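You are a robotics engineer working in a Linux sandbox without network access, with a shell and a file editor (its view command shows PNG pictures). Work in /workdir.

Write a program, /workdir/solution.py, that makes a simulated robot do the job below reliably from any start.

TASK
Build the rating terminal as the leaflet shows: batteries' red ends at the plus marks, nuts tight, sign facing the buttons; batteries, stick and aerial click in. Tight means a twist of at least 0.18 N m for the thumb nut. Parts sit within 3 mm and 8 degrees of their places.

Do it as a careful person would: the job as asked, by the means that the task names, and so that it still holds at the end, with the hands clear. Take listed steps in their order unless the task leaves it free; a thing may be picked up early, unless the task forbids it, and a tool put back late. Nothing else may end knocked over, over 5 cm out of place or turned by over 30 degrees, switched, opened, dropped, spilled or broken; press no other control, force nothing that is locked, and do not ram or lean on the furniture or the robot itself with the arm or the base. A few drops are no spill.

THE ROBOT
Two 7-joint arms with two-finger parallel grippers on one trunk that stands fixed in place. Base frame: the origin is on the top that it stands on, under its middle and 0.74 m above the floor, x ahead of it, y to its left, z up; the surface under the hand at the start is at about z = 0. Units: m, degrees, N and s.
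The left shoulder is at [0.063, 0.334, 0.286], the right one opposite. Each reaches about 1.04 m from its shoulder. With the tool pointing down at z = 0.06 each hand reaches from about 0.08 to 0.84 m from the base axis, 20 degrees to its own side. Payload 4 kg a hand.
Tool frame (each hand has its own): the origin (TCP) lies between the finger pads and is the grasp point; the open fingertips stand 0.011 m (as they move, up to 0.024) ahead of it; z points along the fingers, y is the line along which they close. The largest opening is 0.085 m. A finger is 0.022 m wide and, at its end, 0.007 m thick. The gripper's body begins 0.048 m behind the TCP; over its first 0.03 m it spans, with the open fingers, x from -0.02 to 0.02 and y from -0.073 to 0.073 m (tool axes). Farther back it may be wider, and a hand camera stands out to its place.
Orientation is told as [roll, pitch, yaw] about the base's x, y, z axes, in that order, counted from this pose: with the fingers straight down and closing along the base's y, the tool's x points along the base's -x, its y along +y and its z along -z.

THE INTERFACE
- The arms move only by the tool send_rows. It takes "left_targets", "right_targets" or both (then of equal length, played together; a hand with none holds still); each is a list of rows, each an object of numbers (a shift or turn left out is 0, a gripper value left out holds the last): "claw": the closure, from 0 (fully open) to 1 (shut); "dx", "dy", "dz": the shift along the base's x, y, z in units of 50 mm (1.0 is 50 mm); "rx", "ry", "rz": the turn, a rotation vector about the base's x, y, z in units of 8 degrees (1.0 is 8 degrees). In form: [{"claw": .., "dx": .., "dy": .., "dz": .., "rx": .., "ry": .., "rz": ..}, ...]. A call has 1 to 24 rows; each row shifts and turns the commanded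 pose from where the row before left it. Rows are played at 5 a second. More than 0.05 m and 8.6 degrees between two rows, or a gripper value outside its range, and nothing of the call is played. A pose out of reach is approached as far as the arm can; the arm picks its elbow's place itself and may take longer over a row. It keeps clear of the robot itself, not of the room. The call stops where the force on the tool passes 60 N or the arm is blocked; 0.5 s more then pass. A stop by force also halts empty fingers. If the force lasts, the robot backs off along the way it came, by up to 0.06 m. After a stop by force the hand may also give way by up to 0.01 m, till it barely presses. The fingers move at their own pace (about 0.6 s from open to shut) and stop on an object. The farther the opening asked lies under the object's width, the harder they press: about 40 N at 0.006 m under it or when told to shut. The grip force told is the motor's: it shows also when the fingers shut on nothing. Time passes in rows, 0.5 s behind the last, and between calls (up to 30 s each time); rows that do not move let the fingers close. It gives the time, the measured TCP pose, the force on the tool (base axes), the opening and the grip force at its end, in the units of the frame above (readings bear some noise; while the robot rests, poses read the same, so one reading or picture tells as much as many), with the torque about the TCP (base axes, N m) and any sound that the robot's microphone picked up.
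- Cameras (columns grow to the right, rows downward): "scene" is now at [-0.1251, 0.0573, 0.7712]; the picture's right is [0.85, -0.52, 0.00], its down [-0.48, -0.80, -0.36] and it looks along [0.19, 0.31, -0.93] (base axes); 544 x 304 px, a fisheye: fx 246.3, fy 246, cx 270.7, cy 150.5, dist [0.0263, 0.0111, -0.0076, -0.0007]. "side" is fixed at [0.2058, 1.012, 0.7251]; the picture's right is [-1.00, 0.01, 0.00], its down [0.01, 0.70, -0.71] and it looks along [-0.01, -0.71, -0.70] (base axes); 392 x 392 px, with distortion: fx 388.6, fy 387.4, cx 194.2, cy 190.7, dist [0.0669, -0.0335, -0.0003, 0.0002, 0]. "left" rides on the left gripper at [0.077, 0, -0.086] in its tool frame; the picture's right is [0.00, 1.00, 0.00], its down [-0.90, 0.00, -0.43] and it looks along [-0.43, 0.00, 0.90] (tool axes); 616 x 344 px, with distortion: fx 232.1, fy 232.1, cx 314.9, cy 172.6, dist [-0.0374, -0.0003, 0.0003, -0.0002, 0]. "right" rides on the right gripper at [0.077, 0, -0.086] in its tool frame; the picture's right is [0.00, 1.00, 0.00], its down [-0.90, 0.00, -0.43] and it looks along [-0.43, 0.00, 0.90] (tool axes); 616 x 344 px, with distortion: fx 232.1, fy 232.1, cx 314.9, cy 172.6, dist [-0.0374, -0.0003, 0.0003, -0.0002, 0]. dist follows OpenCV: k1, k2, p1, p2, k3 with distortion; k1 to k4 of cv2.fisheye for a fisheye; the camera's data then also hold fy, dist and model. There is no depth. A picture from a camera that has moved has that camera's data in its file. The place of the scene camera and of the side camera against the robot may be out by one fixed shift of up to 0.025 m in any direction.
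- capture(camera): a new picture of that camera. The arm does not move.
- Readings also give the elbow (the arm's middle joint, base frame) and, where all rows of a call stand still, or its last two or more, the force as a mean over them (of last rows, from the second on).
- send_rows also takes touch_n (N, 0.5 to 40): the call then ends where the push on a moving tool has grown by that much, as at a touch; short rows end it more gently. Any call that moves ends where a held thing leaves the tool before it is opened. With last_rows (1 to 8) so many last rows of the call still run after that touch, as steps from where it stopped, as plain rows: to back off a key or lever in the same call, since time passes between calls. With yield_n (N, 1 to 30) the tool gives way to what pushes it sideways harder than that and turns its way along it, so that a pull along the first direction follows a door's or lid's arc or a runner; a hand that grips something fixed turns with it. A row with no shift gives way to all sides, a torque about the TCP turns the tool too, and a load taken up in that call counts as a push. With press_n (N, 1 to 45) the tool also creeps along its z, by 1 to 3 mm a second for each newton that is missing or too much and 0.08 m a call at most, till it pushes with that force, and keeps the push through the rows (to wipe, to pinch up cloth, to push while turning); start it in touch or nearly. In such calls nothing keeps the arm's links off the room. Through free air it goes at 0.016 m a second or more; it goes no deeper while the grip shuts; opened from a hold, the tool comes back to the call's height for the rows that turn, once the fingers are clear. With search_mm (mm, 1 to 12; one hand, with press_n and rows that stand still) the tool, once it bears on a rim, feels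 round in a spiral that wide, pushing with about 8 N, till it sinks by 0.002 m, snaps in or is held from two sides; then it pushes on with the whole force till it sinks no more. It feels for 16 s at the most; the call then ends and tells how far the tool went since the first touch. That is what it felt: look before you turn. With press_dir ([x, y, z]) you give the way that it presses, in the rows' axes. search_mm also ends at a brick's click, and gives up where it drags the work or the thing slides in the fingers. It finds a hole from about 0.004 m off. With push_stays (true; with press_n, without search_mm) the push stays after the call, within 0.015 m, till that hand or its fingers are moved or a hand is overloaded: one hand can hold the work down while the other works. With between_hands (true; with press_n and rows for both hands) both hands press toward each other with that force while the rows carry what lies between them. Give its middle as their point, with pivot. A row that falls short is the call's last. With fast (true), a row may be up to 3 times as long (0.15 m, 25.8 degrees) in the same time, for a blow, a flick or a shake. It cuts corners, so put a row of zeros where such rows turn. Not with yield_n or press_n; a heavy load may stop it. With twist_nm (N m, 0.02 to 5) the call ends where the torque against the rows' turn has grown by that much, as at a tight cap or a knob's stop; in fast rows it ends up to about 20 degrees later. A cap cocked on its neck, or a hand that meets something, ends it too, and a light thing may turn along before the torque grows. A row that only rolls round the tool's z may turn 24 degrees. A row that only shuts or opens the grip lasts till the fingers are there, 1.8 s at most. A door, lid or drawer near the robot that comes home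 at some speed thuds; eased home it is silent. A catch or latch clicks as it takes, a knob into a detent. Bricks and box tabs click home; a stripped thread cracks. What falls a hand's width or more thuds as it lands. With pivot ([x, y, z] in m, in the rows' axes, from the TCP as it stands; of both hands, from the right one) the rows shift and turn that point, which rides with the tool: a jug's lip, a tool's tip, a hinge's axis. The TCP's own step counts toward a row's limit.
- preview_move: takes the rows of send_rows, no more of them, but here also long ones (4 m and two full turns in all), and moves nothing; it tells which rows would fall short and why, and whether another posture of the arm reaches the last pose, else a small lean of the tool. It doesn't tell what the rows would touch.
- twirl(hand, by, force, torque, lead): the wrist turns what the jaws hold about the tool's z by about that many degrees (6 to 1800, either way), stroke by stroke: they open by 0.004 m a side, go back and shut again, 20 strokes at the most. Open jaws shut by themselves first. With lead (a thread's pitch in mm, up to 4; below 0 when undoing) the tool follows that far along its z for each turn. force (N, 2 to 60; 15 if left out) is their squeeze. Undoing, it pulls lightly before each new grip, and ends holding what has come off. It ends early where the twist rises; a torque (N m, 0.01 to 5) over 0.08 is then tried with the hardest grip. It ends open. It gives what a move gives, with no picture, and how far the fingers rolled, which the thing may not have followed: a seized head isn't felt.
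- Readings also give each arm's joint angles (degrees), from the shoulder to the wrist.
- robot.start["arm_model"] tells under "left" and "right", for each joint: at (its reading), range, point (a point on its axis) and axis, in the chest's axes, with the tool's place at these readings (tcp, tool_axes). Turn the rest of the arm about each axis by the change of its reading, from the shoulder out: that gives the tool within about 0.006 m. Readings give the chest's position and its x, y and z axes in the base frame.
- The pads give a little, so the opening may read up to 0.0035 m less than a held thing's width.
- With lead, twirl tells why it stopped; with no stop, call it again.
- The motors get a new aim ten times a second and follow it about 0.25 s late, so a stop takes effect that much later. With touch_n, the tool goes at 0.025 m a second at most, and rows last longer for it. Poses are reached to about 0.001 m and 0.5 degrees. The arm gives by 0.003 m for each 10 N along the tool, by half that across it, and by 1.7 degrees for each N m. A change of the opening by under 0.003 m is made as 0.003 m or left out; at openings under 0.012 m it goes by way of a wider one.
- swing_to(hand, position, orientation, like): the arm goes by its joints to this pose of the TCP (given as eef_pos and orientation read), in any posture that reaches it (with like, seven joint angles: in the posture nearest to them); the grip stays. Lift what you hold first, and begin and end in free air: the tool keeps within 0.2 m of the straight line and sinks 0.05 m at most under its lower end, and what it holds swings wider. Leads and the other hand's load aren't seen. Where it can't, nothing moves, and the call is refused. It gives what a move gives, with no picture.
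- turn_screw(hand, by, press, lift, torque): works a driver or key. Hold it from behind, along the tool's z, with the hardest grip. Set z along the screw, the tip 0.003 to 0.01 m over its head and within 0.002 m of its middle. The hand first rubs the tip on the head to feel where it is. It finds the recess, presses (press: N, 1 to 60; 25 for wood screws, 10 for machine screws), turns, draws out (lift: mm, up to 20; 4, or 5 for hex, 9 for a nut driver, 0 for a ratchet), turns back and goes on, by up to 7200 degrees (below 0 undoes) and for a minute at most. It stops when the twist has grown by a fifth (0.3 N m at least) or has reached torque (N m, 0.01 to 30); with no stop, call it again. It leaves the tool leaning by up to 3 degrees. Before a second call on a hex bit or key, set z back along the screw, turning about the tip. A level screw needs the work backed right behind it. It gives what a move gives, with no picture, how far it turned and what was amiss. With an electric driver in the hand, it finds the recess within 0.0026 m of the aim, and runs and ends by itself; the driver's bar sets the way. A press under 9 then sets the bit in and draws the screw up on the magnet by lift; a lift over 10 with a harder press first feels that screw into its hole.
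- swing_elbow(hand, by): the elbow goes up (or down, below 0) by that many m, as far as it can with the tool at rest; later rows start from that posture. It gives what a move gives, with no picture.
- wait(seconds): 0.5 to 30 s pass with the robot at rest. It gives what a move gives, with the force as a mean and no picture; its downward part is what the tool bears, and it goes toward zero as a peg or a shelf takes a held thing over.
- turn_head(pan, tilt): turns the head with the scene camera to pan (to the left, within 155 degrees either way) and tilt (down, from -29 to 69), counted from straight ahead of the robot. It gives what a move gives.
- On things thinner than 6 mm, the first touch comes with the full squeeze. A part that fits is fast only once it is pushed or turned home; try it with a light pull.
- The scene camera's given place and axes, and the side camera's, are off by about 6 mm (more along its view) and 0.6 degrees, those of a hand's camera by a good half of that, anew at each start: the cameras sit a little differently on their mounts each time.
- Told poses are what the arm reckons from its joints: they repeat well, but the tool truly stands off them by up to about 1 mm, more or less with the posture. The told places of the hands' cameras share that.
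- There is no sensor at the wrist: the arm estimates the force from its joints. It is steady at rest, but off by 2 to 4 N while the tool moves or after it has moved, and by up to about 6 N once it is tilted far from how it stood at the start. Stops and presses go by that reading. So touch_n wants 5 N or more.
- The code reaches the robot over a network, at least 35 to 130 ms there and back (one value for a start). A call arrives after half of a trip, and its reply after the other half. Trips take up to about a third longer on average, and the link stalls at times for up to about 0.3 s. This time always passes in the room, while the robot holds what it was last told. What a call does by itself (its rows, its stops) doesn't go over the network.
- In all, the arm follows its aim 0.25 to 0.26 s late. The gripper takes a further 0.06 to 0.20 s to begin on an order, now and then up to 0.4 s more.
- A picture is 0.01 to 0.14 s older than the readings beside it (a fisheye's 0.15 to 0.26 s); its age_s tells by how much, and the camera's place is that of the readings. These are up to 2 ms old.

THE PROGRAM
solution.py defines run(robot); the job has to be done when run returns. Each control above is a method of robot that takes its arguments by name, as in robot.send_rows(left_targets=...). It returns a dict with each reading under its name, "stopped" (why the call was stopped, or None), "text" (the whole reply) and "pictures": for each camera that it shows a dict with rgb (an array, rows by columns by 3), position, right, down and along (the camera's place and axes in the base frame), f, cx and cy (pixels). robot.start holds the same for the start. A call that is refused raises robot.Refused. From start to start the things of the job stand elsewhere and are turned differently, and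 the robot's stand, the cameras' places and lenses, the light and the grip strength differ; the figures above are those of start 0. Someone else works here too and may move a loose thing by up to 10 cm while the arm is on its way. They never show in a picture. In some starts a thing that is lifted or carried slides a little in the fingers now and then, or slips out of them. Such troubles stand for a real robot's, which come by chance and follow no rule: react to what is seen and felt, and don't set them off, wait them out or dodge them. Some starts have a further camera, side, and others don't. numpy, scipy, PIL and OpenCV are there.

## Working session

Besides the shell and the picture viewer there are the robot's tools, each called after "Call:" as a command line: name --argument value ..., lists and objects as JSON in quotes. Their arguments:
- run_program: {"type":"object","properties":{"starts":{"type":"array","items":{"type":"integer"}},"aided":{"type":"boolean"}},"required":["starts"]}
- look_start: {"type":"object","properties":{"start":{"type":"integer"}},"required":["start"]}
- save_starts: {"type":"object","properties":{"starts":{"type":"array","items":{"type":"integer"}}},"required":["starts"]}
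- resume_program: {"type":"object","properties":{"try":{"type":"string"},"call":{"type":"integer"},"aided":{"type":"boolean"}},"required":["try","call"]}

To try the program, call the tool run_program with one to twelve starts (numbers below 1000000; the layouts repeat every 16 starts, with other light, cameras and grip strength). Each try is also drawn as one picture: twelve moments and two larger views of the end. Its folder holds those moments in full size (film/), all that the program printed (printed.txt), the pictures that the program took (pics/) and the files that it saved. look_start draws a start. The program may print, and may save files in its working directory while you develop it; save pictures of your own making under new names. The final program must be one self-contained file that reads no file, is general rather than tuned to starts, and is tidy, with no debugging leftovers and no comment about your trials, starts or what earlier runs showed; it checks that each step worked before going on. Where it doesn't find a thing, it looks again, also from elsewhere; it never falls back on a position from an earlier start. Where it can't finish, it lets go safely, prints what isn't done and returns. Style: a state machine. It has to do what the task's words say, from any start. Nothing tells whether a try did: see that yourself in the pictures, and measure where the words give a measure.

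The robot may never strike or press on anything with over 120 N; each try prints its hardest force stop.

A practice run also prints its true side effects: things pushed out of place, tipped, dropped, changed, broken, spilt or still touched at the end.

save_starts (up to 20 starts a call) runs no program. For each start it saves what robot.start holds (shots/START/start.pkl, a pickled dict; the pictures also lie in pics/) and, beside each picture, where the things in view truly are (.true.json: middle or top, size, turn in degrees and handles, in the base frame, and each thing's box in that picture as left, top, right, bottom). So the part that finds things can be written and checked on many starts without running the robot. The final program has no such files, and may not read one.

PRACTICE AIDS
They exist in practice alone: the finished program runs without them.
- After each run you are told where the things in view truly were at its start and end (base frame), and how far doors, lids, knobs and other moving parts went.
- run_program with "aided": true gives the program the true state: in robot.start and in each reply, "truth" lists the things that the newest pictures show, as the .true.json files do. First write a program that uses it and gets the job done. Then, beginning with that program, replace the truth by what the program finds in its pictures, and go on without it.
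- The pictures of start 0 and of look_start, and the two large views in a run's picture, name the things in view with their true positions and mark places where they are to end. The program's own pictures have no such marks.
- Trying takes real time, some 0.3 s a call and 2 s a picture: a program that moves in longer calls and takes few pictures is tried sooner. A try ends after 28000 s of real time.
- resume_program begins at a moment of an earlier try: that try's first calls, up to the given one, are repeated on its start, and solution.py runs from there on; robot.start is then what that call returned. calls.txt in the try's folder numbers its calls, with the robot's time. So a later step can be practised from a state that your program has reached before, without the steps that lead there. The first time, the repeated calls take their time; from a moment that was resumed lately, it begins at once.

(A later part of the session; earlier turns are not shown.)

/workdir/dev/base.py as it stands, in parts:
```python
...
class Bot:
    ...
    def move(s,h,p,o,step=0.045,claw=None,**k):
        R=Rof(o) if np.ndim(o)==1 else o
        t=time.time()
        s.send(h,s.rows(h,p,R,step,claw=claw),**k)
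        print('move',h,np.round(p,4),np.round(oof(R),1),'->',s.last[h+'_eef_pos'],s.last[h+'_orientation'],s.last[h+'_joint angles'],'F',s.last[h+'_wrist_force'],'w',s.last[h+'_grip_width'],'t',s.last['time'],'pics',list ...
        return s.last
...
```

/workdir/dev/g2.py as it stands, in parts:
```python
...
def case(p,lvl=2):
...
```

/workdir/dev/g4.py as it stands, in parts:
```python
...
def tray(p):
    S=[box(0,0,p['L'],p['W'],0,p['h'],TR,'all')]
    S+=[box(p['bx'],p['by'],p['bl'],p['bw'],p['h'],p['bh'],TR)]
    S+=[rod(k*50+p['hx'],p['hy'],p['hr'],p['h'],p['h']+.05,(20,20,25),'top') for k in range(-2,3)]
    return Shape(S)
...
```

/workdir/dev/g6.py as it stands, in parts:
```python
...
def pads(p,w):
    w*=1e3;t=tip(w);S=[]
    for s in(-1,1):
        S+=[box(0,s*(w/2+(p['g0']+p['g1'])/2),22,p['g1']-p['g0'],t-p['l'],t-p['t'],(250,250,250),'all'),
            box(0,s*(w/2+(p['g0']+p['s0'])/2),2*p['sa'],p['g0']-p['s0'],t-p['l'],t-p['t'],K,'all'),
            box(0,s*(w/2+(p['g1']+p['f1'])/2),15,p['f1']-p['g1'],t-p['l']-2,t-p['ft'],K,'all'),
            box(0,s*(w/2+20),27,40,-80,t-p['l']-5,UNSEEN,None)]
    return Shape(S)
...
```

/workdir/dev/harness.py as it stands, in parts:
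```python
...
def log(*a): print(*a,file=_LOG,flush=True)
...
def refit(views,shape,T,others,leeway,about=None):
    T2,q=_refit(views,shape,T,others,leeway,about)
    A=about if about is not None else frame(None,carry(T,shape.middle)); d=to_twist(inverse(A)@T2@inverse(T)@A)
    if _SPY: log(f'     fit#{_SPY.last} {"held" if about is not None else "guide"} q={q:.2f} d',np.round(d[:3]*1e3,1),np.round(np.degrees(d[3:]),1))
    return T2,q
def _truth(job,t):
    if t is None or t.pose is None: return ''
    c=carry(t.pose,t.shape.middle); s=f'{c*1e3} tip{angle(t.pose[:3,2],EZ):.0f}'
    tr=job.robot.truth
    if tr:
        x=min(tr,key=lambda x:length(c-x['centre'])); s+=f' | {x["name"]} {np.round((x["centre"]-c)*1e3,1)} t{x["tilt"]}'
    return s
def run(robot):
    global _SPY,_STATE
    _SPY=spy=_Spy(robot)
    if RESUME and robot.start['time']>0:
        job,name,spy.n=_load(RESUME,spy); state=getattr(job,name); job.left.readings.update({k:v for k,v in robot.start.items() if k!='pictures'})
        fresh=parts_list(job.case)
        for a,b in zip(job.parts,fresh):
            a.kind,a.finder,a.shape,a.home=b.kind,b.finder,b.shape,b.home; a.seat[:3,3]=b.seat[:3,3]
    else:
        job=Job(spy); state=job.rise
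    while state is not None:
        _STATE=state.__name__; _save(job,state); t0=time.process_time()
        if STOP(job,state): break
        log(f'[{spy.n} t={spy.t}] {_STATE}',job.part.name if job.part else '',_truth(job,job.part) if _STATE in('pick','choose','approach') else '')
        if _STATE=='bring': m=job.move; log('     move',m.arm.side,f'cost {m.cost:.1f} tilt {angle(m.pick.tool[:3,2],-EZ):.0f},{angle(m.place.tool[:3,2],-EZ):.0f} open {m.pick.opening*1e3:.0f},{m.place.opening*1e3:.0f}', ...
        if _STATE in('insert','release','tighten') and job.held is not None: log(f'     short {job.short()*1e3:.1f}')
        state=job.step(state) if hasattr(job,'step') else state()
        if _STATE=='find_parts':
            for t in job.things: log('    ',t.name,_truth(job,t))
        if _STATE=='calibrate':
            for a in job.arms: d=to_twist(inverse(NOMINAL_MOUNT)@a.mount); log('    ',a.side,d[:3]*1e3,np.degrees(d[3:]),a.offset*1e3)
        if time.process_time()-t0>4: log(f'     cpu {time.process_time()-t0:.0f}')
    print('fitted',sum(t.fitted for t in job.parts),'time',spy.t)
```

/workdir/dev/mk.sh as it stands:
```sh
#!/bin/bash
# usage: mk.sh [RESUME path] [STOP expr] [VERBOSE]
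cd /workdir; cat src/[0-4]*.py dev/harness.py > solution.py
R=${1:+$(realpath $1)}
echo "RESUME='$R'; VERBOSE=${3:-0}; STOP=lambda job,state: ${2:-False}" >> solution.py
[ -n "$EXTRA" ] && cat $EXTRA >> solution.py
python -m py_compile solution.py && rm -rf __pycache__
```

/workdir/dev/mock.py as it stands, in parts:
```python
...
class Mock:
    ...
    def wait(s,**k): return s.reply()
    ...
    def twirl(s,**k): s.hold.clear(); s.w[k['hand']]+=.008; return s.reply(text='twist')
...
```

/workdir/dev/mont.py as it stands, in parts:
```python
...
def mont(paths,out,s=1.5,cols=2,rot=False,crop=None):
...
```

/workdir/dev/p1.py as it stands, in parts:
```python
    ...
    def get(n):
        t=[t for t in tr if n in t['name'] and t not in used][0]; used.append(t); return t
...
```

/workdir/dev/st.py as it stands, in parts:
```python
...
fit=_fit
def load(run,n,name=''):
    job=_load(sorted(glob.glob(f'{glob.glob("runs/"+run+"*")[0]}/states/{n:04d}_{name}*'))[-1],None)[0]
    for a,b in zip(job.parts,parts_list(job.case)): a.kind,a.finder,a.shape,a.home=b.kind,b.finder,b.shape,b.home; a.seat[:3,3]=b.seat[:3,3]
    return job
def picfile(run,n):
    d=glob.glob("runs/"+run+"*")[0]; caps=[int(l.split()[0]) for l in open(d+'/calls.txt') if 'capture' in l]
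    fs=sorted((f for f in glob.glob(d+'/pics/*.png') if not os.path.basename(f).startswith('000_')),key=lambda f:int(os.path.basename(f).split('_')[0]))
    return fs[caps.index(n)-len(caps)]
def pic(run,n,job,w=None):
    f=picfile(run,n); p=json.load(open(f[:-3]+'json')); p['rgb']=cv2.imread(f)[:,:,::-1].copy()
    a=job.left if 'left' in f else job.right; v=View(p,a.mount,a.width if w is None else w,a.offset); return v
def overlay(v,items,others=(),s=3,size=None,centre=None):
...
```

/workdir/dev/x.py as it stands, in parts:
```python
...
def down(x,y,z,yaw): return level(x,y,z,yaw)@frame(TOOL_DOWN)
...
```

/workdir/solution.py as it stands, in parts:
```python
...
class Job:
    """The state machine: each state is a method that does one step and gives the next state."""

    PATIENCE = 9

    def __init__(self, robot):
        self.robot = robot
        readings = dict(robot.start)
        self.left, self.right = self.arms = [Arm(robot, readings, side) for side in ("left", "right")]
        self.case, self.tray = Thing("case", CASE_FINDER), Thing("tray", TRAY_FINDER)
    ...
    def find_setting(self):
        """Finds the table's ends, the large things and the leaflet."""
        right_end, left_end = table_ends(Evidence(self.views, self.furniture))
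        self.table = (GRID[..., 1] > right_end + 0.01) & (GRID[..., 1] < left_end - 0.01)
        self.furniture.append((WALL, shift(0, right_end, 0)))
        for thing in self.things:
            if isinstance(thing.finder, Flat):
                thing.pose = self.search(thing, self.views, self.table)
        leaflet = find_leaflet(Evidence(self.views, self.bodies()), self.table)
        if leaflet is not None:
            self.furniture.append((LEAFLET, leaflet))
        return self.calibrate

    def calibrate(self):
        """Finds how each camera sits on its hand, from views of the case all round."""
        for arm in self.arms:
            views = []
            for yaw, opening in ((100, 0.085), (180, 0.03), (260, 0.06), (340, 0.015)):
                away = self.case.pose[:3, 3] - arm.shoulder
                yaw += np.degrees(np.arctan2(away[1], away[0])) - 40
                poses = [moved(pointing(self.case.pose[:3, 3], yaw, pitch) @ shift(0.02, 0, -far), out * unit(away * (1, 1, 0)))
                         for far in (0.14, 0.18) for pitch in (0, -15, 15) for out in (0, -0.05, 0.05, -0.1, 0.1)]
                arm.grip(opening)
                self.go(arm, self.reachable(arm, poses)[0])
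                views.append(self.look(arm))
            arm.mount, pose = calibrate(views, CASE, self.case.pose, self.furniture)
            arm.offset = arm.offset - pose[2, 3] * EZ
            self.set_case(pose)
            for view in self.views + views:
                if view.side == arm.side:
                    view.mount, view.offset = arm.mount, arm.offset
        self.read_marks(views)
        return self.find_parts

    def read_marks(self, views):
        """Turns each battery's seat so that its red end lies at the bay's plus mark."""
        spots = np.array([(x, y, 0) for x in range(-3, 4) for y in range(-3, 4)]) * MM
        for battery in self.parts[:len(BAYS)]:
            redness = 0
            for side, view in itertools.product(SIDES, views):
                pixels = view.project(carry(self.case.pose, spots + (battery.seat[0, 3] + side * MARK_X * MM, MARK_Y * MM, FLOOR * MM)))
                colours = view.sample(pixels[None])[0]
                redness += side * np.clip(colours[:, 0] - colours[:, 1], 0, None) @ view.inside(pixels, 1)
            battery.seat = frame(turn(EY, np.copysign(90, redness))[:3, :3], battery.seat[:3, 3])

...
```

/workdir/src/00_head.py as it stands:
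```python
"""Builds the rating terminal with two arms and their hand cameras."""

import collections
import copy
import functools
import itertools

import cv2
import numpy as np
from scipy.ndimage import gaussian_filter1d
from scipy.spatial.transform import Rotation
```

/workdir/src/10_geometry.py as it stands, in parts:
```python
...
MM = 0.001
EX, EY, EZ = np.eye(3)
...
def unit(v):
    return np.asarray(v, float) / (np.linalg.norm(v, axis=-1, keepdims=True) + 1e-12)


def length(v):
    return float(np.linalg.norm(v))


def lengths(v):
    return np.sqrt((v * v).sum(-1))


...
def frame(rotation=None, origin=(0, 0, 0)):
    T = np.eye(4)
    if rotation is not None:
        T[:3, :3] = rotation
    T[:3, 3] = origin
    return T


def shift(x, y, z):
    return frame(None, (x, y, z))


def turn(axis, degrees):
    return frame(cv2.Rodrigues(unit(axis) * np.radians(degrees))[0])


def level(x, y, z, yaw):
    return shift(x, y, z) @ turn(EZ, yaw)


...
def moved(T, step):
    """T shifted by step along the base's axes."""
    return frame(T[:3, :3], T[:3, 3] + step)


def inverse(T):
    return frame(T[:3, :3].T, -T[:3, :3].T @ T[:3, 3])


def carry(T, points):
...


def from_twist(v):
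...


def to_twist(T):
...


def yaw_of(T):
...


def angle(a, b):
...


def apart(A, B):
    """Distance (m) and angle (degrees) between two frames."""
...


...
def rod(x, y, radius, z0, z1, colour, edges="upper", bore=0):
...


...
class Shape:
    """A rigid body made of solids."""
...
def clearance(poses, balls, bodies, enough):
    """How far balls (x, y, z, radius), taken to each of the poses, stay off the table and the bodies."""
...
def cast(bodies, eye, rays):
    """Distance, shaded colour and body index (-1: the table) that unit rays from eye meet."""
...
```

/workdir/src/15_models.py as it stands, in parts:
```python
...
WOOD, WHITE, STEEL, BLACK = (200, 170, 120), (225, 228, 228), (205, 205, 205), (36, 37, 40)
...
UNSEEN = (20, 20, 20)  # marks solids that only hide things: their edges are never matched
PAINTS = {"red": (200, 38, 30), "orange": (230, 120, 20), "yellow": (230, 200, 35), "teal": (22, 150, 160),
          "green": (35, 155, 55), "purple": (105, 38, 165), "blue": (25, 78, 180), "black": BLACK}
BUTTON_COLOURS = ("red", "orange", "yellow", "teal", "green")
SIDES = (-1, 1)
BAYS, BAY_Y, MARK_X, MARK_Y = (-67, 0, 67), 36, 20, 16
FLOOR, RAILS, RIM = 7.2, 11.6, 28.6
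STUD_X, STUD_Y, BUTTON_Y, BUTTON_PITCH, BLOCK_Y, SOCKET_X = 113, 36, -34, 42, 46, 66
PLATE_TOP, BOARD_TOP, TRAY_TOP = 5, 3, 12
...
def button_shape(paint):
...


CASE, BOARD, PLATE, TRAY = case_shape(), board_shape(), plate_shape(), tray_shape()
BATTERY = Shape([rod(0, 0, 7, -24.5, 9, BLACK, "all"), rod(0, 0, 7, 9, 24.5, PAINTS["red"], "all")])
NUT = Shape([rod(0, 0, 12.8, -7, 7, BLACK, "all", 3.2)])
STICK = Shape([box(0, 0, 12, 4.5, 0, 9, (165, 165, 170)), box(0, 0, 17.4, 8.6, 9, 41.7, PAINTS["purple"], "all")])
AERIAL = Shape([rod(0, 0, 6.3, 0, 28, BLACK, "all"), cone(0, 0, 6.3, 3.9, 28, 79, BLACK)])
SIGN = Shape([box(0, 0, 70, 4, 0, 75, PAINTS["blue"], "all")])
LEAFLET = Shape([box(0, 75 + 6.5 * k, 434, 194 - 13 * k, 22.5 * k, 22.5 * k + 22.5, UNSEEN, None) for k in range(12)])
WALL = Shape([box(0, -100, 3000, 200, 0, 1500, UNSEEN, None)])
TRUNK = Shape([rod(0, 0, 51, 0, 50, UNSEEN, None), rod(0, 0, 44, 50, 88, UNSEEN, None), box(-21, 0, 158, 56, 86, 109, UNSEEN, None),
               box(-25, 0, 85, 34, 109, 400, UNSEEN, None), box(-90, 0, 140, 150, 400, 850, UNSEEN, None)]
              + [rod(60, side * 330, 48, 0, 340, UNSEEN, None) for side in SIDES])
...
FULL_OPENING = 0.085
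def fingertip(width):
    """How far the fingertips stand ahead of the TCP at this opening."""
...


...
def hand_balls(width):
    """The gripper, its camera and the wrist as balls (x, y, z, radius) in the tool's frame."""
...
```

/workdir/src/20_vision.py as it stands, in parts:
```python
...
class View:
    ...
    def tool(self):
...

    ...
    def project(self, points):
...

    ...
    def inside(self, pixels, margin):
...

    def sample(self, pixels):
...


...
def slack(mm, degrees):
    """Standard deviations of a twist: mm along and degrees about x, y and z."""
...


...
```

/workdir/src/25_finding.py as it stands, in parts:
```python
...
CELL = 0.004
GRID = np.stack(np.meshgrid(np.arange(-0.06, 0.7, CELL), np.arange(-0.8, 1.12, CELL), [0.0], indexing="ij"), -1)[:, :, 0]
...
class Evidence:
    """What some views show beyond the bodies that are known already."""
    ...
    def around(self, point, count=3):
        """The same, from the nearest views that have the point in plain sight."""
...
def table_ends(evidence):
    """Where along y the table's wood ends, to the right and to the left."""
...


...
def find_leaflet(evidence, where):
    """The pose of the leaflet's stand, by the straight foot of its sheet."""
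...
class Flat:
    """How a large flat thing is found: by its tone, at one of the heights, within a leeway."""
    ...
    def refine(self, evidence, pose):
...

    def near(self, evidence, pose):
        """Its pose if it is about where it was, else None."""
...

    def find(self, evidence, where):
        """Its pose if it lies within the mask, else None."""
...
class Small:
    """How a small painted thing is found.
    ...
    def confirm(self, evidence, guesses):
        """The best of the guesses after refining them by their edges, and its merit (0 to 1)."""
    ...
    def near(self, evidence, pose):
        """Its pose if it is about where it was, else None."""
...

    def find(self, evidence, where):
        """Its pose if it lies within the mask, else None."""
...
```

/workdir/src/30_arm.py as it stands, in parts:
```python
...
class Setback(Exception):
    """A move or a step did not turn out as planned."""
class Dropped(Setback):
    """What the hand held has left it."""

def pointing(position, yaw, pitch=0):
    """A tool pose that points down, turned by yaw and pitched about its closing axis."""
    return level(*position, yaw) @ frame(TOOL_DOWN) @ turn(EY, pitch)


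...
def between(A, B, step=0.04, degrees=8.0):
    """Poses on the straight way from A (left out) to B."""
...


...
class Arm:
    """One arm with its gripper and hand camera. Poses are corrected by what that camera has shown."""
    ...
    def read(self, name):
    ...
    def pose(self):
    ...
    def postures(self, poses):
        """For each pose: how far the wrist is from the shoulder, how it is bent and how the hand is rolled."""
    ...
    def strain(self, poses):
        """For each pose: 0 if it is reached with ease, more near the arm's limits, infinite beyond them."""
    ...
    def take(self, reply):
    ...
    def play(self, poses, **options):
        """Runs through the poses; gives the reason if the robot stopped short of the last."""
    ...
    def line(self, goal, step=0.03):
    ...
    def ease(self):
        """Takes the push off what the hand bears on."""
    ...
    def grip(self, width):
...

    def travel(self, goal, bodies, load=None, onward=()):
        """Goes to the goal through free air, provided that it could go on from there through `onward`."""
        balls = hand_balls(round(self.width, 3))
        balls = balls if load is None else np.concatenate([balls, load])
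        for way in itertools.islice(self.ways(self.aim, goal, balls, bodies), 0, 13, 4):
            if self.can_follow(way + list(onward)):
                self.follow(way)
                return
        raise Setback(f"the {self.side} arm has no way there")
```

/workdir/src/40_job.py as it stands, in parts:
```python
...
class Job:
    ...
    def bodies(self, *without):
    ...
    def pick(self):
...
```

```bash
cd /workdir; cut -c1-220 runs/017_start0/log.txt | grep -v "choose\|\] pick"; ls runs/017_start0/states;  cat > /tmp/a.py <<'E'
exec(open('/workdir/dev/st.py').read())
caps=[int(l.split()[0]) for l in open('runs/017_start0/calls.txt') if 'capture' in l][-7:]; print(caps)
mont([picfile('017',n) for n in caps[:6]],'/tmp/a.png',1.2,2)
E
python /tmp/a.py
```

```text
[186 t=226.1] approach red button [114.12 -77.    16.09] tip1 | one-star button [-0.1  1.  -1.1] t0
   #203 251.7 l 1 {} z 37.6 F [0.6, -0.1, 0.0] w 0.0276 40.2
[205 t=253.8] bring red button 
     move left cost 1.0 tilt 15,15 open 40,40 [ 0.27 28.27  0.49]
[207 t=257.2] align red button 
     fit#208 held q=0.65 d [-5.6 -0.   4.4] [ 0.  -2.6 -0. ]
     fit#208 guide q=0.70 d [1.  0.2 0.5] [-0.3  1.2 -0.1]
     fit#210 held q=0.69 d [-5.7  0.   4.1] [-0.2 10.2  0.1]
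     fit#210 guide q=0.62 d [ 0.2 -0.  -0.8] [-0.1  0.4 -0. ]
     cpu 5
[211 t=264.2] insert red button 
     short 9.0
   #212 266.5 l 8 {'touch_n': 6} z 60.1 F [-0.9, -0.4, 0.9] w 0.0276 39.6 stopped in row 8 (left hand): TOUCH
[212 t=266.5] release red button 
     short 2.0
[215 t=268.8] approach orange button [144.51 186.24  14.86] tip0 | two-star button [0.5 1.8 0.1] t0
0186_choose.pkl
0195_pick.pkl
0207_align.pkl
0211_insert.pkl
0212_release.pkl
0215_choose.pkl
0224_pick.pkl
[192, 195, 208, 210, 215, 221, 224]
```

View /tmp/a.png

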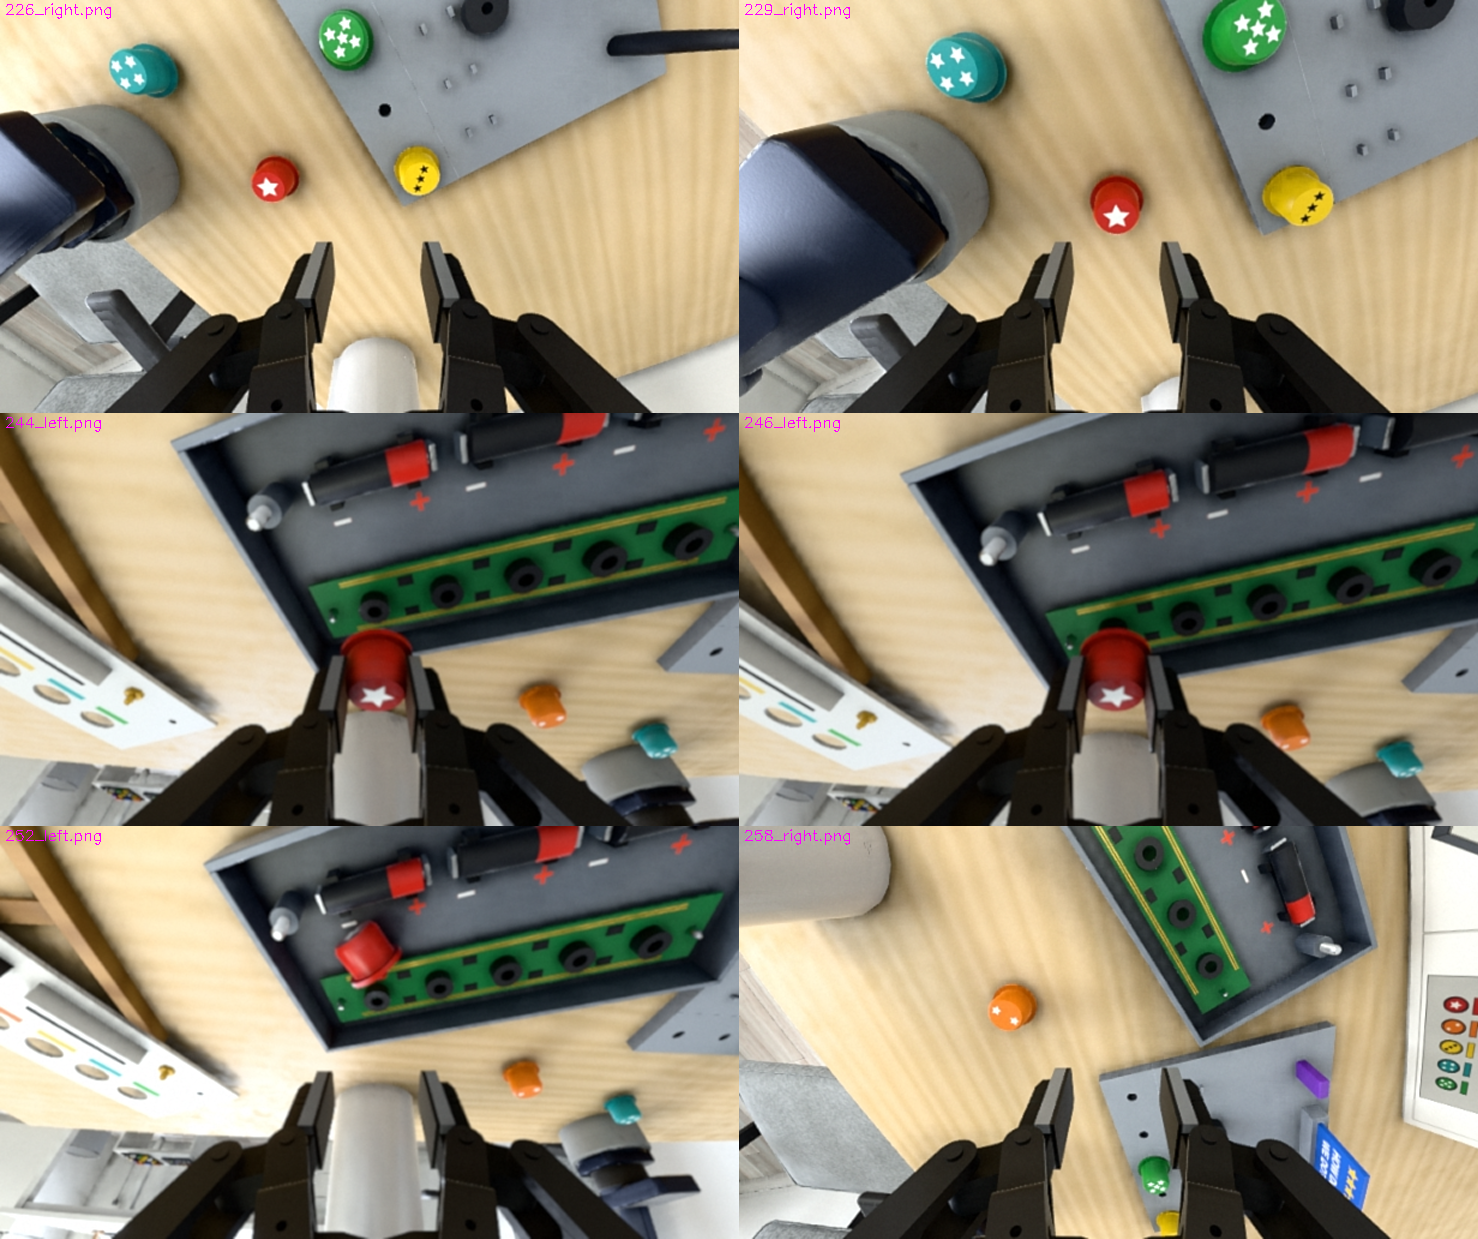

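```bash
cd /workdir; cat > /tmp/a.py <<'E'
exec(open('/workdir/dev/st.py').read())
j=load('017',207); t=j.part; v=pic('017',208,j); T0=v.tool@j.held; print(j.held, angle(j.move.pick.tool[:3,2],-EZ), angle(t.pose[:3,2],EZ))
about=frame(v.tool[:3,:3],carry(v.tool,(0,0,.018)))
ims=[overlay(v,[(t.shape,T0)],s=6,size=110)]
T,q=fit([v],t.shape,T0,j.bodies(t),slack((2,.5,1.5),(1,3,2)),(6,5,4,3,3,2,2,1.5),about); d=to_twist(inverse(about)@T@inverse(T0)@about); print(round(q,2),d[:3]*1e3,np.degrees(d[3:]))
ims.append(overlay(v,[(t.shape,T)],s=6,size=110))
mont(ims,'/tmp/a.png',1,2)
E
python /tmp/a.py
```

```text
[[-0.97  0.   -0.26  0.01]
 [ 0.    1.    0.    0.  ]
 [ 0.26  0.   -0.97  0.04]
 [ 0.    0.    0.    1.  ]] 14.692442881501123 0.5187452516435316
0.61 [ 0.1  -0.04 -0.78] [ 0.32  3.86 -0.46]
```

View /tmp/a.png

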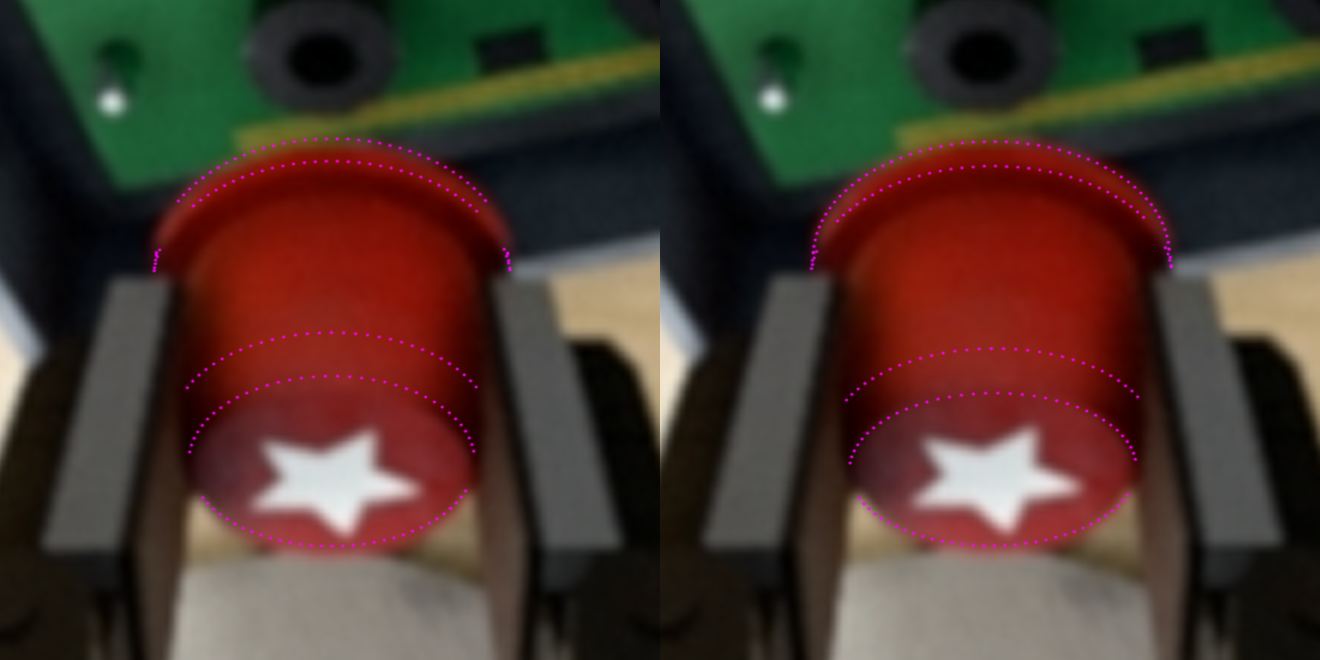

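```bash
cd /workdir; python - <<'E'
import sys; sys.path.insert(0,'dev'); from ed import sub
# geometry: "sides" edges
sub('10','''"all", "upper" (not the lower face's), "top" (the upper face's only) or None.''','''"all", "upper" (not the lower face's), "top" (the upper face's only), "flanks" or None.''')
sub('10','''        heights = [self.hi[2]] + ([self.lo[2]] if self.edges == "all" else [])''','''        heights = {"all": [self.hi[2], self.lo[2]], "flanks": []}.get(self.edges, [self.hi[2]])''')
sub('10','''s.edges in ("all", "upper")''','''s.edges not in ("top", None)''')
sub('15','rod(0, 0, 14, 10, 27, paint), cone','rod(0, 0, 14, 10, 27, paint, "flanks"), cone')
sub('15','RIM, 43, STEEL','RIM, 44, STEEL')
sub('20','''    """Like fit, but where that matches badly it also starts from around the expected pose."""
    about = frame(None, carry(T, shape.middle)) if about is None else about
    spans = (6, 5, 4, 3, 3, 2, 2, 1.5)
    best = fit(views, shape, T, others, leeway, spans, about)
    wide = np.diag(leeway)[leeway * np.r_[1, 1, 1, [shape.reach] * 3] > 0.9 * MM]
    for size, twist in itertools.product((0.8, -0.8, 1.7, -1.7), wide):
        if best[1] < 0.72:
            start = about @ from_twist(size * twist) @ inverse(about) @ T
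            best = max(best, fit(views, shape, start, others, leeway, spans, about, T), key=lambda result: result[1])
    return best
''','''    """Like fit, but where that matches badly it also starts from around the expected pose."""
    about = frame(None, carry(T, shape.middle)) if about is None else about
    spans = (6, 5, 4, 3, 3, 2, 2, 1.5)
    pose, quality = fit(views, shape, T, others, leeway, spans, about)
    wide = np.diag(leeway)[leeway * np.r_[1, 1, 1, [shape.reach] * 3] > 0.9 * MM]
    for size, twist in itertools.product((1, -1, 2, -2, 3.5, -3.5), wide):
        if quality < 0.65:
            start = about @ from_twist(size * twist) @ inverse(about) @ T
            other, better = fit(views, shape, start, others, leeway, spans, about, T)
            if better > quality + 0.12:
                pose, quality = other, better
    return pose, quality
''')
sub('30','''class Dropped(Setback):
    """What the hand held has left it."""


''','')
sub('30','''            if stopped and "left the" in stopped:
                raise Dropped(stopped)
''','')
sub('30','''    def press(self''','''    def feel(self, goal, step, newtons):
        """Goes slowly toward the goal; tells whether the hand met something."""
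        return bool(self.play(between(self.aim, goal, step), touch_n=newtons))

    def press(self''')
E
cat > src/35_parts.py <<'E'


# --------------------------------------------------------------------------- the parts and how to hold them

HOVER = 0.055
ROUND = [turn(EZ, degrees) for degrees in range(0, 360, 15)]
PITCHES = (0, -15, 15, -30, 30, -45, 45)

Hold = collections.namedtuple("Hold", "tool width cost")
Grasp = collections.namedtuple("Grasp", "tool spin opening cost")
Move = collections.namedtuple("Move", "arm hold pick place goal cost")


@dataclasses.dataclass
class Kind:
    """What is known of a sort of part."""

    finder: object
    holds: list
    spins: list  # the turns that leave it as it was
    rests: list  # the attitudes in which it may be put down on the way
    depth: float  # how far it goes down from the rim of its seat
    clicks: bool = False
    screws: bool = False


def holds(point, width, depths, azimuths=(0,), side=0, pitches=PITCHES, cost=0.0):
    """Tool poses in a part's frame that grip it at point, coming from above or turned by `side` about the closing axis.

    The fingers' foremost corner passes the point by one of the depths; all sizes are in mm.
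    """
    found = []
    for azimuth, pitch, (rank, depth) in itertools.product(azimuths, pitches, enumerate(depths)):
        lean = np.sign(pitch)
        corner = pointing(np.multiply(point, MM), azimuth, side) @ shift(-lean * max(3, 11 - 0.3 * abs(pitch)) * MM, 0, depth * MM)
        tool = corner @ turn(EY, pitch) @ shift(lean * 11 * MM, 0, -fingertip(width * MM))
        found.append(Hold(tool, width * MM, cost + 0.8 * rank + (pitch / 45) ** 2))
    return found


def endwise(width, depth, cost):
    """The hold that closes on the two ends of a round part."""
    return [hold._replace(tool=turn(EX, 90) @ hold.tool) for hold in holds((0, 0, 0), width, [depth], (0, 180), pitches=[0], cost=cost)]


def all_ways(attitude):
    return [spin @ attitude for spin in ROUND[::2]]


def button_kind(paint):
    finder = Small(button_shape(paint), [(EX, 0, 1, 7), (EX, 0, 0.95), (EX, 14, 0.85), (EX, 27, 0.9), (EX, 97, 0.85), (EX, 180, 0.85)])
    grips = holds((0, 0, 19), 28, (7, 3)) + holds((0, 0, 8.5), 34.4, (6,), side=180, cost=1)
    return Kind(finder, grips, ROUND, ROUND[:1] + all_ways(turn(EX, 97)), 7 * MM)


LYING = [(EX, 90, 0.88), (EX, -90, 0.88)]
LAID = all_ways(turn(EX, 90)) + all_ways(turn(EX, -90))
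TRAY_FINDER = Flat(TRAY, "grey", [0], slack((6, 6, 0.3), (0.1, 0.1, 3)))
CASE_FINDER = Flat(CASE, "grey", [0], slack((6, 6, 0.3), (0.1, 0.1, 3)))
BOARD_KIND = Kind(Flat(BOARD, "green", [0.014, 0], slack((6, 6, 2), (2, 1, 3))),
                  [hold for azimuth in range(0, 180, 30) for hold in holds((0, 0, 8), 17.8, [3.5], [azimuth], cost=abs(azimuth - 90) / 45)],
                  ROUND[::12], ROUND[:12:2], 9.6 * MM)
PLATE_KIND = Kind(Flat(PLATE, "white", [0.014, 0], slack((6, 6, 2), (3, 3, 3))),
                  holds((0, BLOCK_Y, 13), 18, [6.5], (0, 180)), ROUND[:1], ROUND[::2], 18 * MM)
BATTERY_KIND = Kind(Small(BATTERY, [(EX, 90, 1), (EX, 73, 0.9), (EX, 107, 0.9), (EX, 0, 0.88), (EX, 180, 0.88)]),
                    holds((0, 0, 0), 14, (5.5, 3.5), side=90) + holds((0, 0, 0), 14, (5.5, 3.5), side=-90) + endwise(49, 5.5, 4),
                    ROUND, LAID[:12], 7 * MM, clicks=True)
NUT_KIND = Kind(Small(NUT, [(EX, 0, 1), (EX, 20, 0.88), (EX, 90, 0.9)]), holds((0, 0, 0), 25.6, (5, 2)),
                ROUND + [spin @ turn(EX, 180) for spin in ROUND], ROUND[:1], 10.4 * MM, screws=True)
STICK_KIND = Kind(Small(STICK, [(EX, 0, 1, 8)] + LYING + [(EY, 90, 0.85), (EY, -90, 0.85)]),
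                  holds((0, 0, 32), 8.6, (12, 7), (0, 180)) + holds((0, 0, 32), 17.4, (12, 3), (90, 270), cost=0.5),
                  ROUND[:1], LAID, 9 * MM, clicks=True)
AERIAL_KIND = Kind(Small(AERIAL, [(EX, 0, 1), (EX, 90, 0.9)]), holds((0, 0, 21), 12.6, (9, 4.5)),
                   ROUND, ROUND[:1] + LAID[:12], 7 * MM, clicks=True)
SIGN_KIND = Kind(Small(SIGN, [(EX, 0, 1, 16)] + LYING), holds((0, 0, 63), 4, [12], (0, 180)), ROUND[:1], LAID, 15 * MM)


class Thing:
    """Something on the table. A part also has its seat in the case's frame, and a guide to find the seat by."""

    def __init__(self, name, finder, kind=None, guide=None, seat=None, home=None):
        self.name, self.finder, self.shape = name, finder, finder.shape
        self.kind, self.guide, self.seat, self.home = kind, guide, seat, home
        self.pose = self.last_seen = None
        self.fitted, self.tries = False, 0

    @property
    def centre(self):
        return carry(self.pose, self.shape.middle)


def part(name, kind, guide, x, y, z, attitude=np.eye(4), home=None):
    return Thing(name, kind.finder, kind, guide, shift(x * MM, y * MM, z * MM) @ attitude, home)


def parts_list(case):
    """The parts in the leaflet's order."""
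    board = part("switch board", BOARD_KIND, case, 0, BUTTON_Y, RAILS)
    plate = part("face plate", PLATE_KIND, case, 0, 0, RIM)
    top = RIM + PLATE_TOP
    return ([part("battery", BATTERY_KIND, case, x, BAY_Y, 19, turn(EY, 90)) for x in BAYS] + [board]
            + [part(f"{colour} button", button_kind(PAINTS[colour]), board, (k - 2) * BUTTON_PITCH, BUTTON_Y, RAILS + 5)
               for k, colour in enumerate(BUTTON_COLOURS)] + [plate]
            + [part("thumb nut", NUT_KIND, plate, side * STUD_X, STUD_Y, top + 7) for side in SIDES]
            + [part("memory stick", STICK_KIND, plate, -SOCKET_X, BLOCK_Y, top + 4, home=shift(-0.09, 0.075, 0.004)),
               part("aerial", AERIAL_KIND, plate, SOCKET_X, BLOCK_Y, top + 6, home=shift(0.09, 0.075, 0.012)),
               part("sign", SIGN_KIND, plate, 0, BLOCK_Y, top, home=shift(0, 0.087, 0.012))])


def backed(tool, height):
    """The tool's pose drawn up by height, along the faces of its pads."""
    return moved(tool, height * unit(EZ - tool[2, 1] * tool[:3, 1]))


class Grasps:
    """The best grasp of a part at one pose, for each arm and hold. At its seat the hand should stand more upright."""

    def __init__(self, kind, pose, arms, bodies, whim, at_seat=False):
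        self.kind, self.pose, self.bodies = kind, pose, bodies
        self.tools = pose @ np.array(kind.spins)[None] @ np.array([hold.tool for hold in kind.holds])[:, None]
        tools = self.tools.reshape(-1, 4, 4)
        lifted = tools + (shift(0, 0, HOVER) - np.eye(4))
        tilt, lean = np.degrees(np.arccos(np.clip(-tools[:, 2, 2], -1, 1))), np.degrees(np.arcsin(np.abs(tools[:, 2, 1]).clip(0, 1)))
        steepest = 7 if at_seat and kind.screws else 56
        awkward = np.where((tilt < steepest) & (lean < 16), (2.5 if at_seat else 1) * (tilt / 30) ** 2 + (lean / 8) ** 2, np.inf)
        self.least, self.settled = {}, {}
        for arm in arms:
            turned = (arm.postures(tools)[2] / 180) ** 2
            costs = awkward + 2 * arm.strain(tools) + arm.strain(lifted) + 0.5 * turned + whim * np.random.random(len(tools))
            self.least[arm] = costs.reshape(self.tools.shape[:2])

    def crowding(self, tool, width, opening):
        """What it costs that the hand comes near other things on its way down."""
        wide, shut = hand_balls(round(opening, 4)), hand_balls(round(width + 0.6 * MM, 4))
        if clearance([backed(tool, h) for h in (0, 0.01, 0.025)], wide, [(self.kind.finder.shape, self.pose)], MM) < 0:
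            return np.inf
        nearest = min(clearance([tool], balls, self.bodies, MM) for balls in (wide, shut))
        if nearest < -3 * MM:
            return np.inf
        room = clearance([backed(tool, h) for h in (0.004, 0.014, 0.03, HOVER)], wide, self.bodies, 5 * MM)
        return np.inf if room < -3 * MM else (4 + 3 * (0.5 - nearest / MM)) * (nearest < 0.5 * MM) + ((5 - room / MM) / 2.5) ** 2

    def best(self, arm, index):
        if (arm, index) not in self.settled:
            width, costs = self.kind.holds[index].width, self.least[arm][index]
            best = Grasp(None, None, None, np.inf)
            for k, (margin, extra) in itertools.product(np.argsort(costs), ((12 * MM, 0), (6 * MM, 0.7))):
                if costs[k] + extra < best.cost:
                    cost = costs[k] + extra + self.crowding(self.tools[index, k], width, width + margin)
                    if cost < best.cost:
                        best = Grasp(self.tools[index, k], self.kind.spins[k], width + margin, cost)
            self.settled[arm, index] = best
        return self.settled[arm, index]


def best_move(source, target, limit=np.inf):
    """The cheapest way to take a part in one grip from the source (None: it is in the hand) to the target, or None."""
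    ends = [target] + [source] * (source is not None)
    options = [(hold.cost + sum(end.least[arm][index].min() for end in ends), arm, index, hold)
               for arm in target.least for index, hold in enumerate(target.kind.holds)]
    move = None
    for bound, arm, index, hold in sorted(options, key=lambda option: option[0]):
        if bound >= limit:
            break
        grasps = [end.best(arm, index) for end in ends]
        cost = hold.cost + sum(grasp.cost for grasp in grasps)
        if cost < limit:
            move, limit = Move(arm, hold, grasps[-1], grasps[0], target.pose, cost), cost
    return move


def resting_places(kind, bodies, table, near):
    """For each of a part's rests: poses on the bare table with room around them, some near a point and some between the arms."""
    plan = GRID[::3, ::3]
    eye = np.array([0.3, 0.1, 30.0])
    bare = (cast(bodies, eye, unit(plan.reshape(-1, 3) - eye))[2] < 0).reshape(plan.shape[:2]) & table[::3, ::3]
    room = cv2.distanceTransform(np.pad(bare & (plan[..., 0] > 0.05), 1).astype(np.uint8), cv2.DIST_L2, 5)[1:-1, 1:-1] * 3 * CELL
    shape = kind.finder.shape
    for attitude in kind.rests:
        outline = carry(attitude, shape.corners - shape.middle)
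        footprint = np.zeros((31, 31), np.uint8)
        cv2.fillConvexPoly(footprint, cv2.convexHull(np.round(outline[:, 1::-1] / (3 * CELL) + 15).astype(np.int32)), 1)
        margin = cv2.erode(room, footprint)
        for wish in (near, (0.33, 0.0), (0.3, 0.3)):
            merit = np.where(margin > 0.02, 3 * np.minimum(margin, 0.07) - lengths(plan[..., :2] - wish[:2]), -np.inf)
            if merit.max() > -np.inf:
                spot = plan[np.unravel_index(merit.argmax(), merit.shape)]
                yield moved(attitude, spot - carry(attitude, shape.middle) - outline[:, 2].min() * EZ)
E
sed -i 's/^import copy$/import copy\nimport dataclasses/' src/00_head.py
cat > src/40_job.py <<'E'


# --------------------------------------------------------------------------- the job

PATIENCE = 10  # setbacks allowed for one part
DETOUR = 7.0  # what putting a part down on the way costs, in the measure of a grasp's cost
ASKEW = slack((1.2, 0.4, 2), (1, 3, 2))  # how far a part may sit from where the fingers took it
SETTLED = slack((2, 2, 2), (2, 2, 3))


class Job:
    """The state machine: each state is a method that does one step and gives the next state."""

    def __init__(self, robot):
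        self.robot = robot
        readings = dict(robot.start)
        self.left, self.right = self.arms = [Arm(robot, readings, side) for side in ("left", "right")]
        self.case, self.tray = Thing("case", CASE_FINDER), Thing("tray", TRAY_FINDER)
        self.parts = parts_list(self.case)
        self.things = [self.tray, self.case] + self.parts
        self.furniture, self.rails = [(TRUNK, np.eye(4))], []
        self.table, self.right_end = np.ones(GRID.shape[:2], bool), -0.38
        self.views, self.arm, self.failed = [], self.right, None
        self.part = self.move = self.goal = self.held = None
        self.misfits = 0

    # ---- what is where

    def bodies(self, *without):
        return self.furniture + [(thing.shape, thing.pose) for thing in self.things if thing.pose is not None and thing not in without]

    def other(self, arm):
        return self.right if arm is self.left else self.left

    def seat(self, thing):
        return self.case.pose @ thing.seat

    def set_case(self, pose):
        self.case.pose = level(*pose[:2, 3], 0, yaw_of(pose))
        for thing in self.parts:
            if thing.fitted:
                thing.pose = self.seat(thing)

    def look(self):
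        view = self.arm.look()
        view.side, view.other_arm = self.arm.side, self.other(self.arm).bodies
        return view

    def search(self, thing, where):
        """Looks for a thing in the latest views: at its place in the tray, if it has one, and then anywhere."""
        evidence = Evidence(self.views, self.bodies(thing))
        if thing.home is not None and self.tray.pose is not None:
            home = self.tray.pose @ thing.home
            pose, merit = thing.finder.confirm(evidence.around(carry(home, thing.shape.middle)), [(home, 1)])
            if merit > 0.35:
                return pose
        return thing.finder.find(evidence, where)

    def relocate(self, thing):
        """Finds a loose part again in the latest views, where it was or near there."""
        thing.last_seen = thing.centre
        thing.pose = thing.finder.near(Evidence(self.views, self.bodies(thing)), thing.pose)
        if thing.pose is None:
            thing.pose = self.search(thing, self.table & (lengths(GRID[..., :2] - thing.last_seen[:2]) < 0.14 + thing.shape.reach))

    def holding(self):
        width = self.move.hold.width
        return max(width - 4 * MM, 1.2 * MM) < self.arm.width < width + 7 * MM

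    def see_held(self, view, leeway):
        """Measures how the part sits in the fingers."""
        if not self.holding():
            raise Setback(f"the {self.part.name} is not in the hand")
        pinch = view.tool @ shift(0, 0, fingertip(self.arm.width) - 6 * MM)
        pose, quality = refit([view], self.part.shape, view.tool @ self.held, self.bodies(self.part), leeway, pinch)
        if quality < 0.35:
            self.misfits = PATIENCE
        else:
            self.held = inverse(view.tool) @ pose

    def see_case(self, view, guide, others):
        """Measures where the case is, by the guide; gives its pose as this view has it."""
        pose, quality = refit([view], guide.shape, guide.pose, others, slack((3, 3, 0.5), (0.2, 0.2, 1.5)))
        if quality < 0.4:
            self.case.last_seen = self.case.centre
            raise Setback("the case is not where it was")
        pose = pose if guide is self.case else pose @ inverse(guide.seat)
        self.set_case(pose)
        return pose

    # ---- moving about

    def parking(self, arm):
        return pointing((0.24, 0.66, 0.33), 240) if arm is self.left else pointing((0.36, max(-0.36, self.right_end + 0.26), 0.33), 190)

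    def park(self, arm):
        if apart(arm.aim, self.parking(arm))[0] > 0.02:
            arm.travel(self.parking(arm), self.bodies() + self.other(arm).bodies)

    def use(self, arm):
        """Makes an arm the one at work, and takes the other out of its way."""
        self.arm = self.other(arm)
        self.park(self.arm)
        self.arm = arm

    def go(self, goal, onward=()):
        """Takes the hand to the goal with what it holds."""
        load, carried = np.zeros((0, 4)), []
        if self.held is not None:
            load, carried = self.part.shape.balls(12 * MM), [self.part]
            load[:, :3] = carry(self.held, load[:, :3])
        self.arm.travel(goal, self.bodies(*carried) + self.other(self.arm).bodies, load, onward)

    def go_to_any(self, poses):
        """Takes the hand to the first of the poses that it reaches with ease; tells whether there was one."""
        strains, balls = self.arm.strain(poses), hand_balls(round(self.arm.width, 3))
        easiest = (poses[k] for k in np.argsort(strains.round(1), kind="stable") if strains[k] < np.inf)
        for pose in itertools.islice((pose for pose in easiest if clearance([pose], balls, self.bodies(), 0.02) >= 0.02), 4):
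            with contextlib.suppress(NoWay):
                self.go(pose)
                return True
        return False

    def view_from(self, point, far, bearing):
        """A picture of a point, with the hand about that far from it and turned by about bearing from the arm's line."""
        away = unit((point - self.arm.shoulder) * (1, 1, 0))
        yaw = np.degrees(np.arctan2(away[1], away[0])) + 180 + bearing
        poses = [moved(pointing(point, yaw + turned, pitch) @ shift(0.02, 0, -far - more), out * away)
                 for turned in (0, 30, -30) for more in (0, 0.04) for pitch in (0, -15, 15) for out in (0, -0.05, 0.05, -0.1, 0.1)]
        return [self.look()] if self.go_to_any(poses) else []

    def look_over(self, point, far):
        """Two pictures of a point from different sides."""
        if self.held is None:
            poses = [pointing(point + far * EZ, yaw) for yaw in range(0, 360, 45)]
            self.use(min(self.arms, key=lambda arm: min(arm.strain(poses).min(), 9) + 0.5 * (arm is not self.arm)))
        twist = np.random.uniform(-30, 30)
        self.views = [view for bearing in (-45, 45) for view in self.view_from(point, far, bearing + twist)]

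    def look_everywhere(self, stray):
        """Pictures of the whole table from both hands; the places they are taken from stray by up to that much."""
        self.views = []
        for arm, places in ((self.right, [(0.33, 0.06), (0.2, -0.02), (0.33, -0.12), (0.33, -0.34)]),
                            (self.left, [(0.33, 0.66), (0.33, 0.45), (0.33, 0.24), (0.18, 0.16)])):
            self.use(arm)
            arm.grip(FULL_OPENING)
            for place in places:
                if place[1] < -0.3 and self.case.pose is None:
                    self.right_end = table_ends(Evidence(self.views, self.furniture))[0]
                x, y = np.array(place) + np.random.uniform(-stray, stray, 2)
                spot, yaw = (x, max(y, self.right_end + 0.26), 0.3), 180 + np.random.uniform(-stray, stray) * 700
                if self.go_to_any([pointing(spot, yaw, pitch) for pitch in (12, 0, 25)][:3 if stray else 1]):
                    self.views.append(self.look())

    def placing(self, height):
        """The tool's pose that has the held part that high above its goal."""
        return moved(self.goal @ self.move.place.spin @ inverse(self.held), height * EZ)

    def short(self):
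        """How far the held part stands above its goal."""
        return self.arm.pose[2, 3] - self.placing(0)[2, 3]

    def plan(self):
        """The part's next move: to its seat, or to a place from where that is easier."""
        thing = self.part
        bodies, whim = self.bodies(thing), 0.7 * thing.tries
        kind, arms, source = thing.kind, self.arms, None
        if self.held is None:
            source = Grasps(kind, thing.pose, arms, bodies, whim)
        else:
            kind, arms = dataclasses.replace(kind, holds=[Hold(inverse(self.held), self.move.hold.width, 0)]), [self.arm]
        move = best_move(source, Grasps(kind, self.seat(thing), arms, bodies, whim, True)) if self.misfits < 3 else None
        limit = np.inf if move is None else move.cost - DETOUR
        if limit > 1:
            target = Grasps(thing.kind, self.seat(thing), self.arms, bodies, whim, True)
            for pose in resting_places(kind, bodies + self.rails, self.table, thing.centre):
                first = best_move(source, Grasps(kind, pose, arms, bodies, whim), limit)
                if first is not None:
                    second = best_move(Grasps(thing.kind, pose, self.arms, bodies, whim), target, limit - first.cost)
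                    cost = first.cost + (second.cost if second else 100 - angle(pose[:3, 2], thing.pose[:3, 2]) / 3)
                    if cost < limit:
                        move, limit = first, cost
        if move is None:
            raise Setback(f"no grasp takes the {thing.name} further")
        return move

    # ---- the states: getting to know the table

    def rise(self):
        for arm in self.arms:
            x, _, z = arm.pose[:3, 3]
            arm.line(moved(arm.aim, (min(0, 0.42 - x), 0, 0.34 - z)), 0.045)
        return self.survey

    def survey(self):
        """Finds the table's ends, the large things and the leaflet."""
        self.look_everywhere(0.05 * bool(self.case.tries))
        self.right_end, left_end = table_ends(Evidence(self.views, self.furniture))
        self.table = (GRID[..., 1] > self.right_end + 0.01) & (GRID[..., 1] < left_end - 0.01)
        self.furniture[1:] = [(WALL, shift(0, self.right_end, 0))]
        for thing in self.things:
            if isinstance(thing.finder, Flat):
                thing.pose = self.search(thing, self.table)
        leaflet = find_leaflet(Evidence(self.views, self.bodies()), self.table)
        self.furniture += [] if leaflet is None else [(LEAFLET, leaflet)]
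        if self.case.pose is None:
            raise Setback("the case was not found")
        return self.calibrate

    def calibrate(self):
        """Finds how each camera sits on its hand, from views of the case all round."""
        for arm in self.arms:
            self.use(arm)
            views = []
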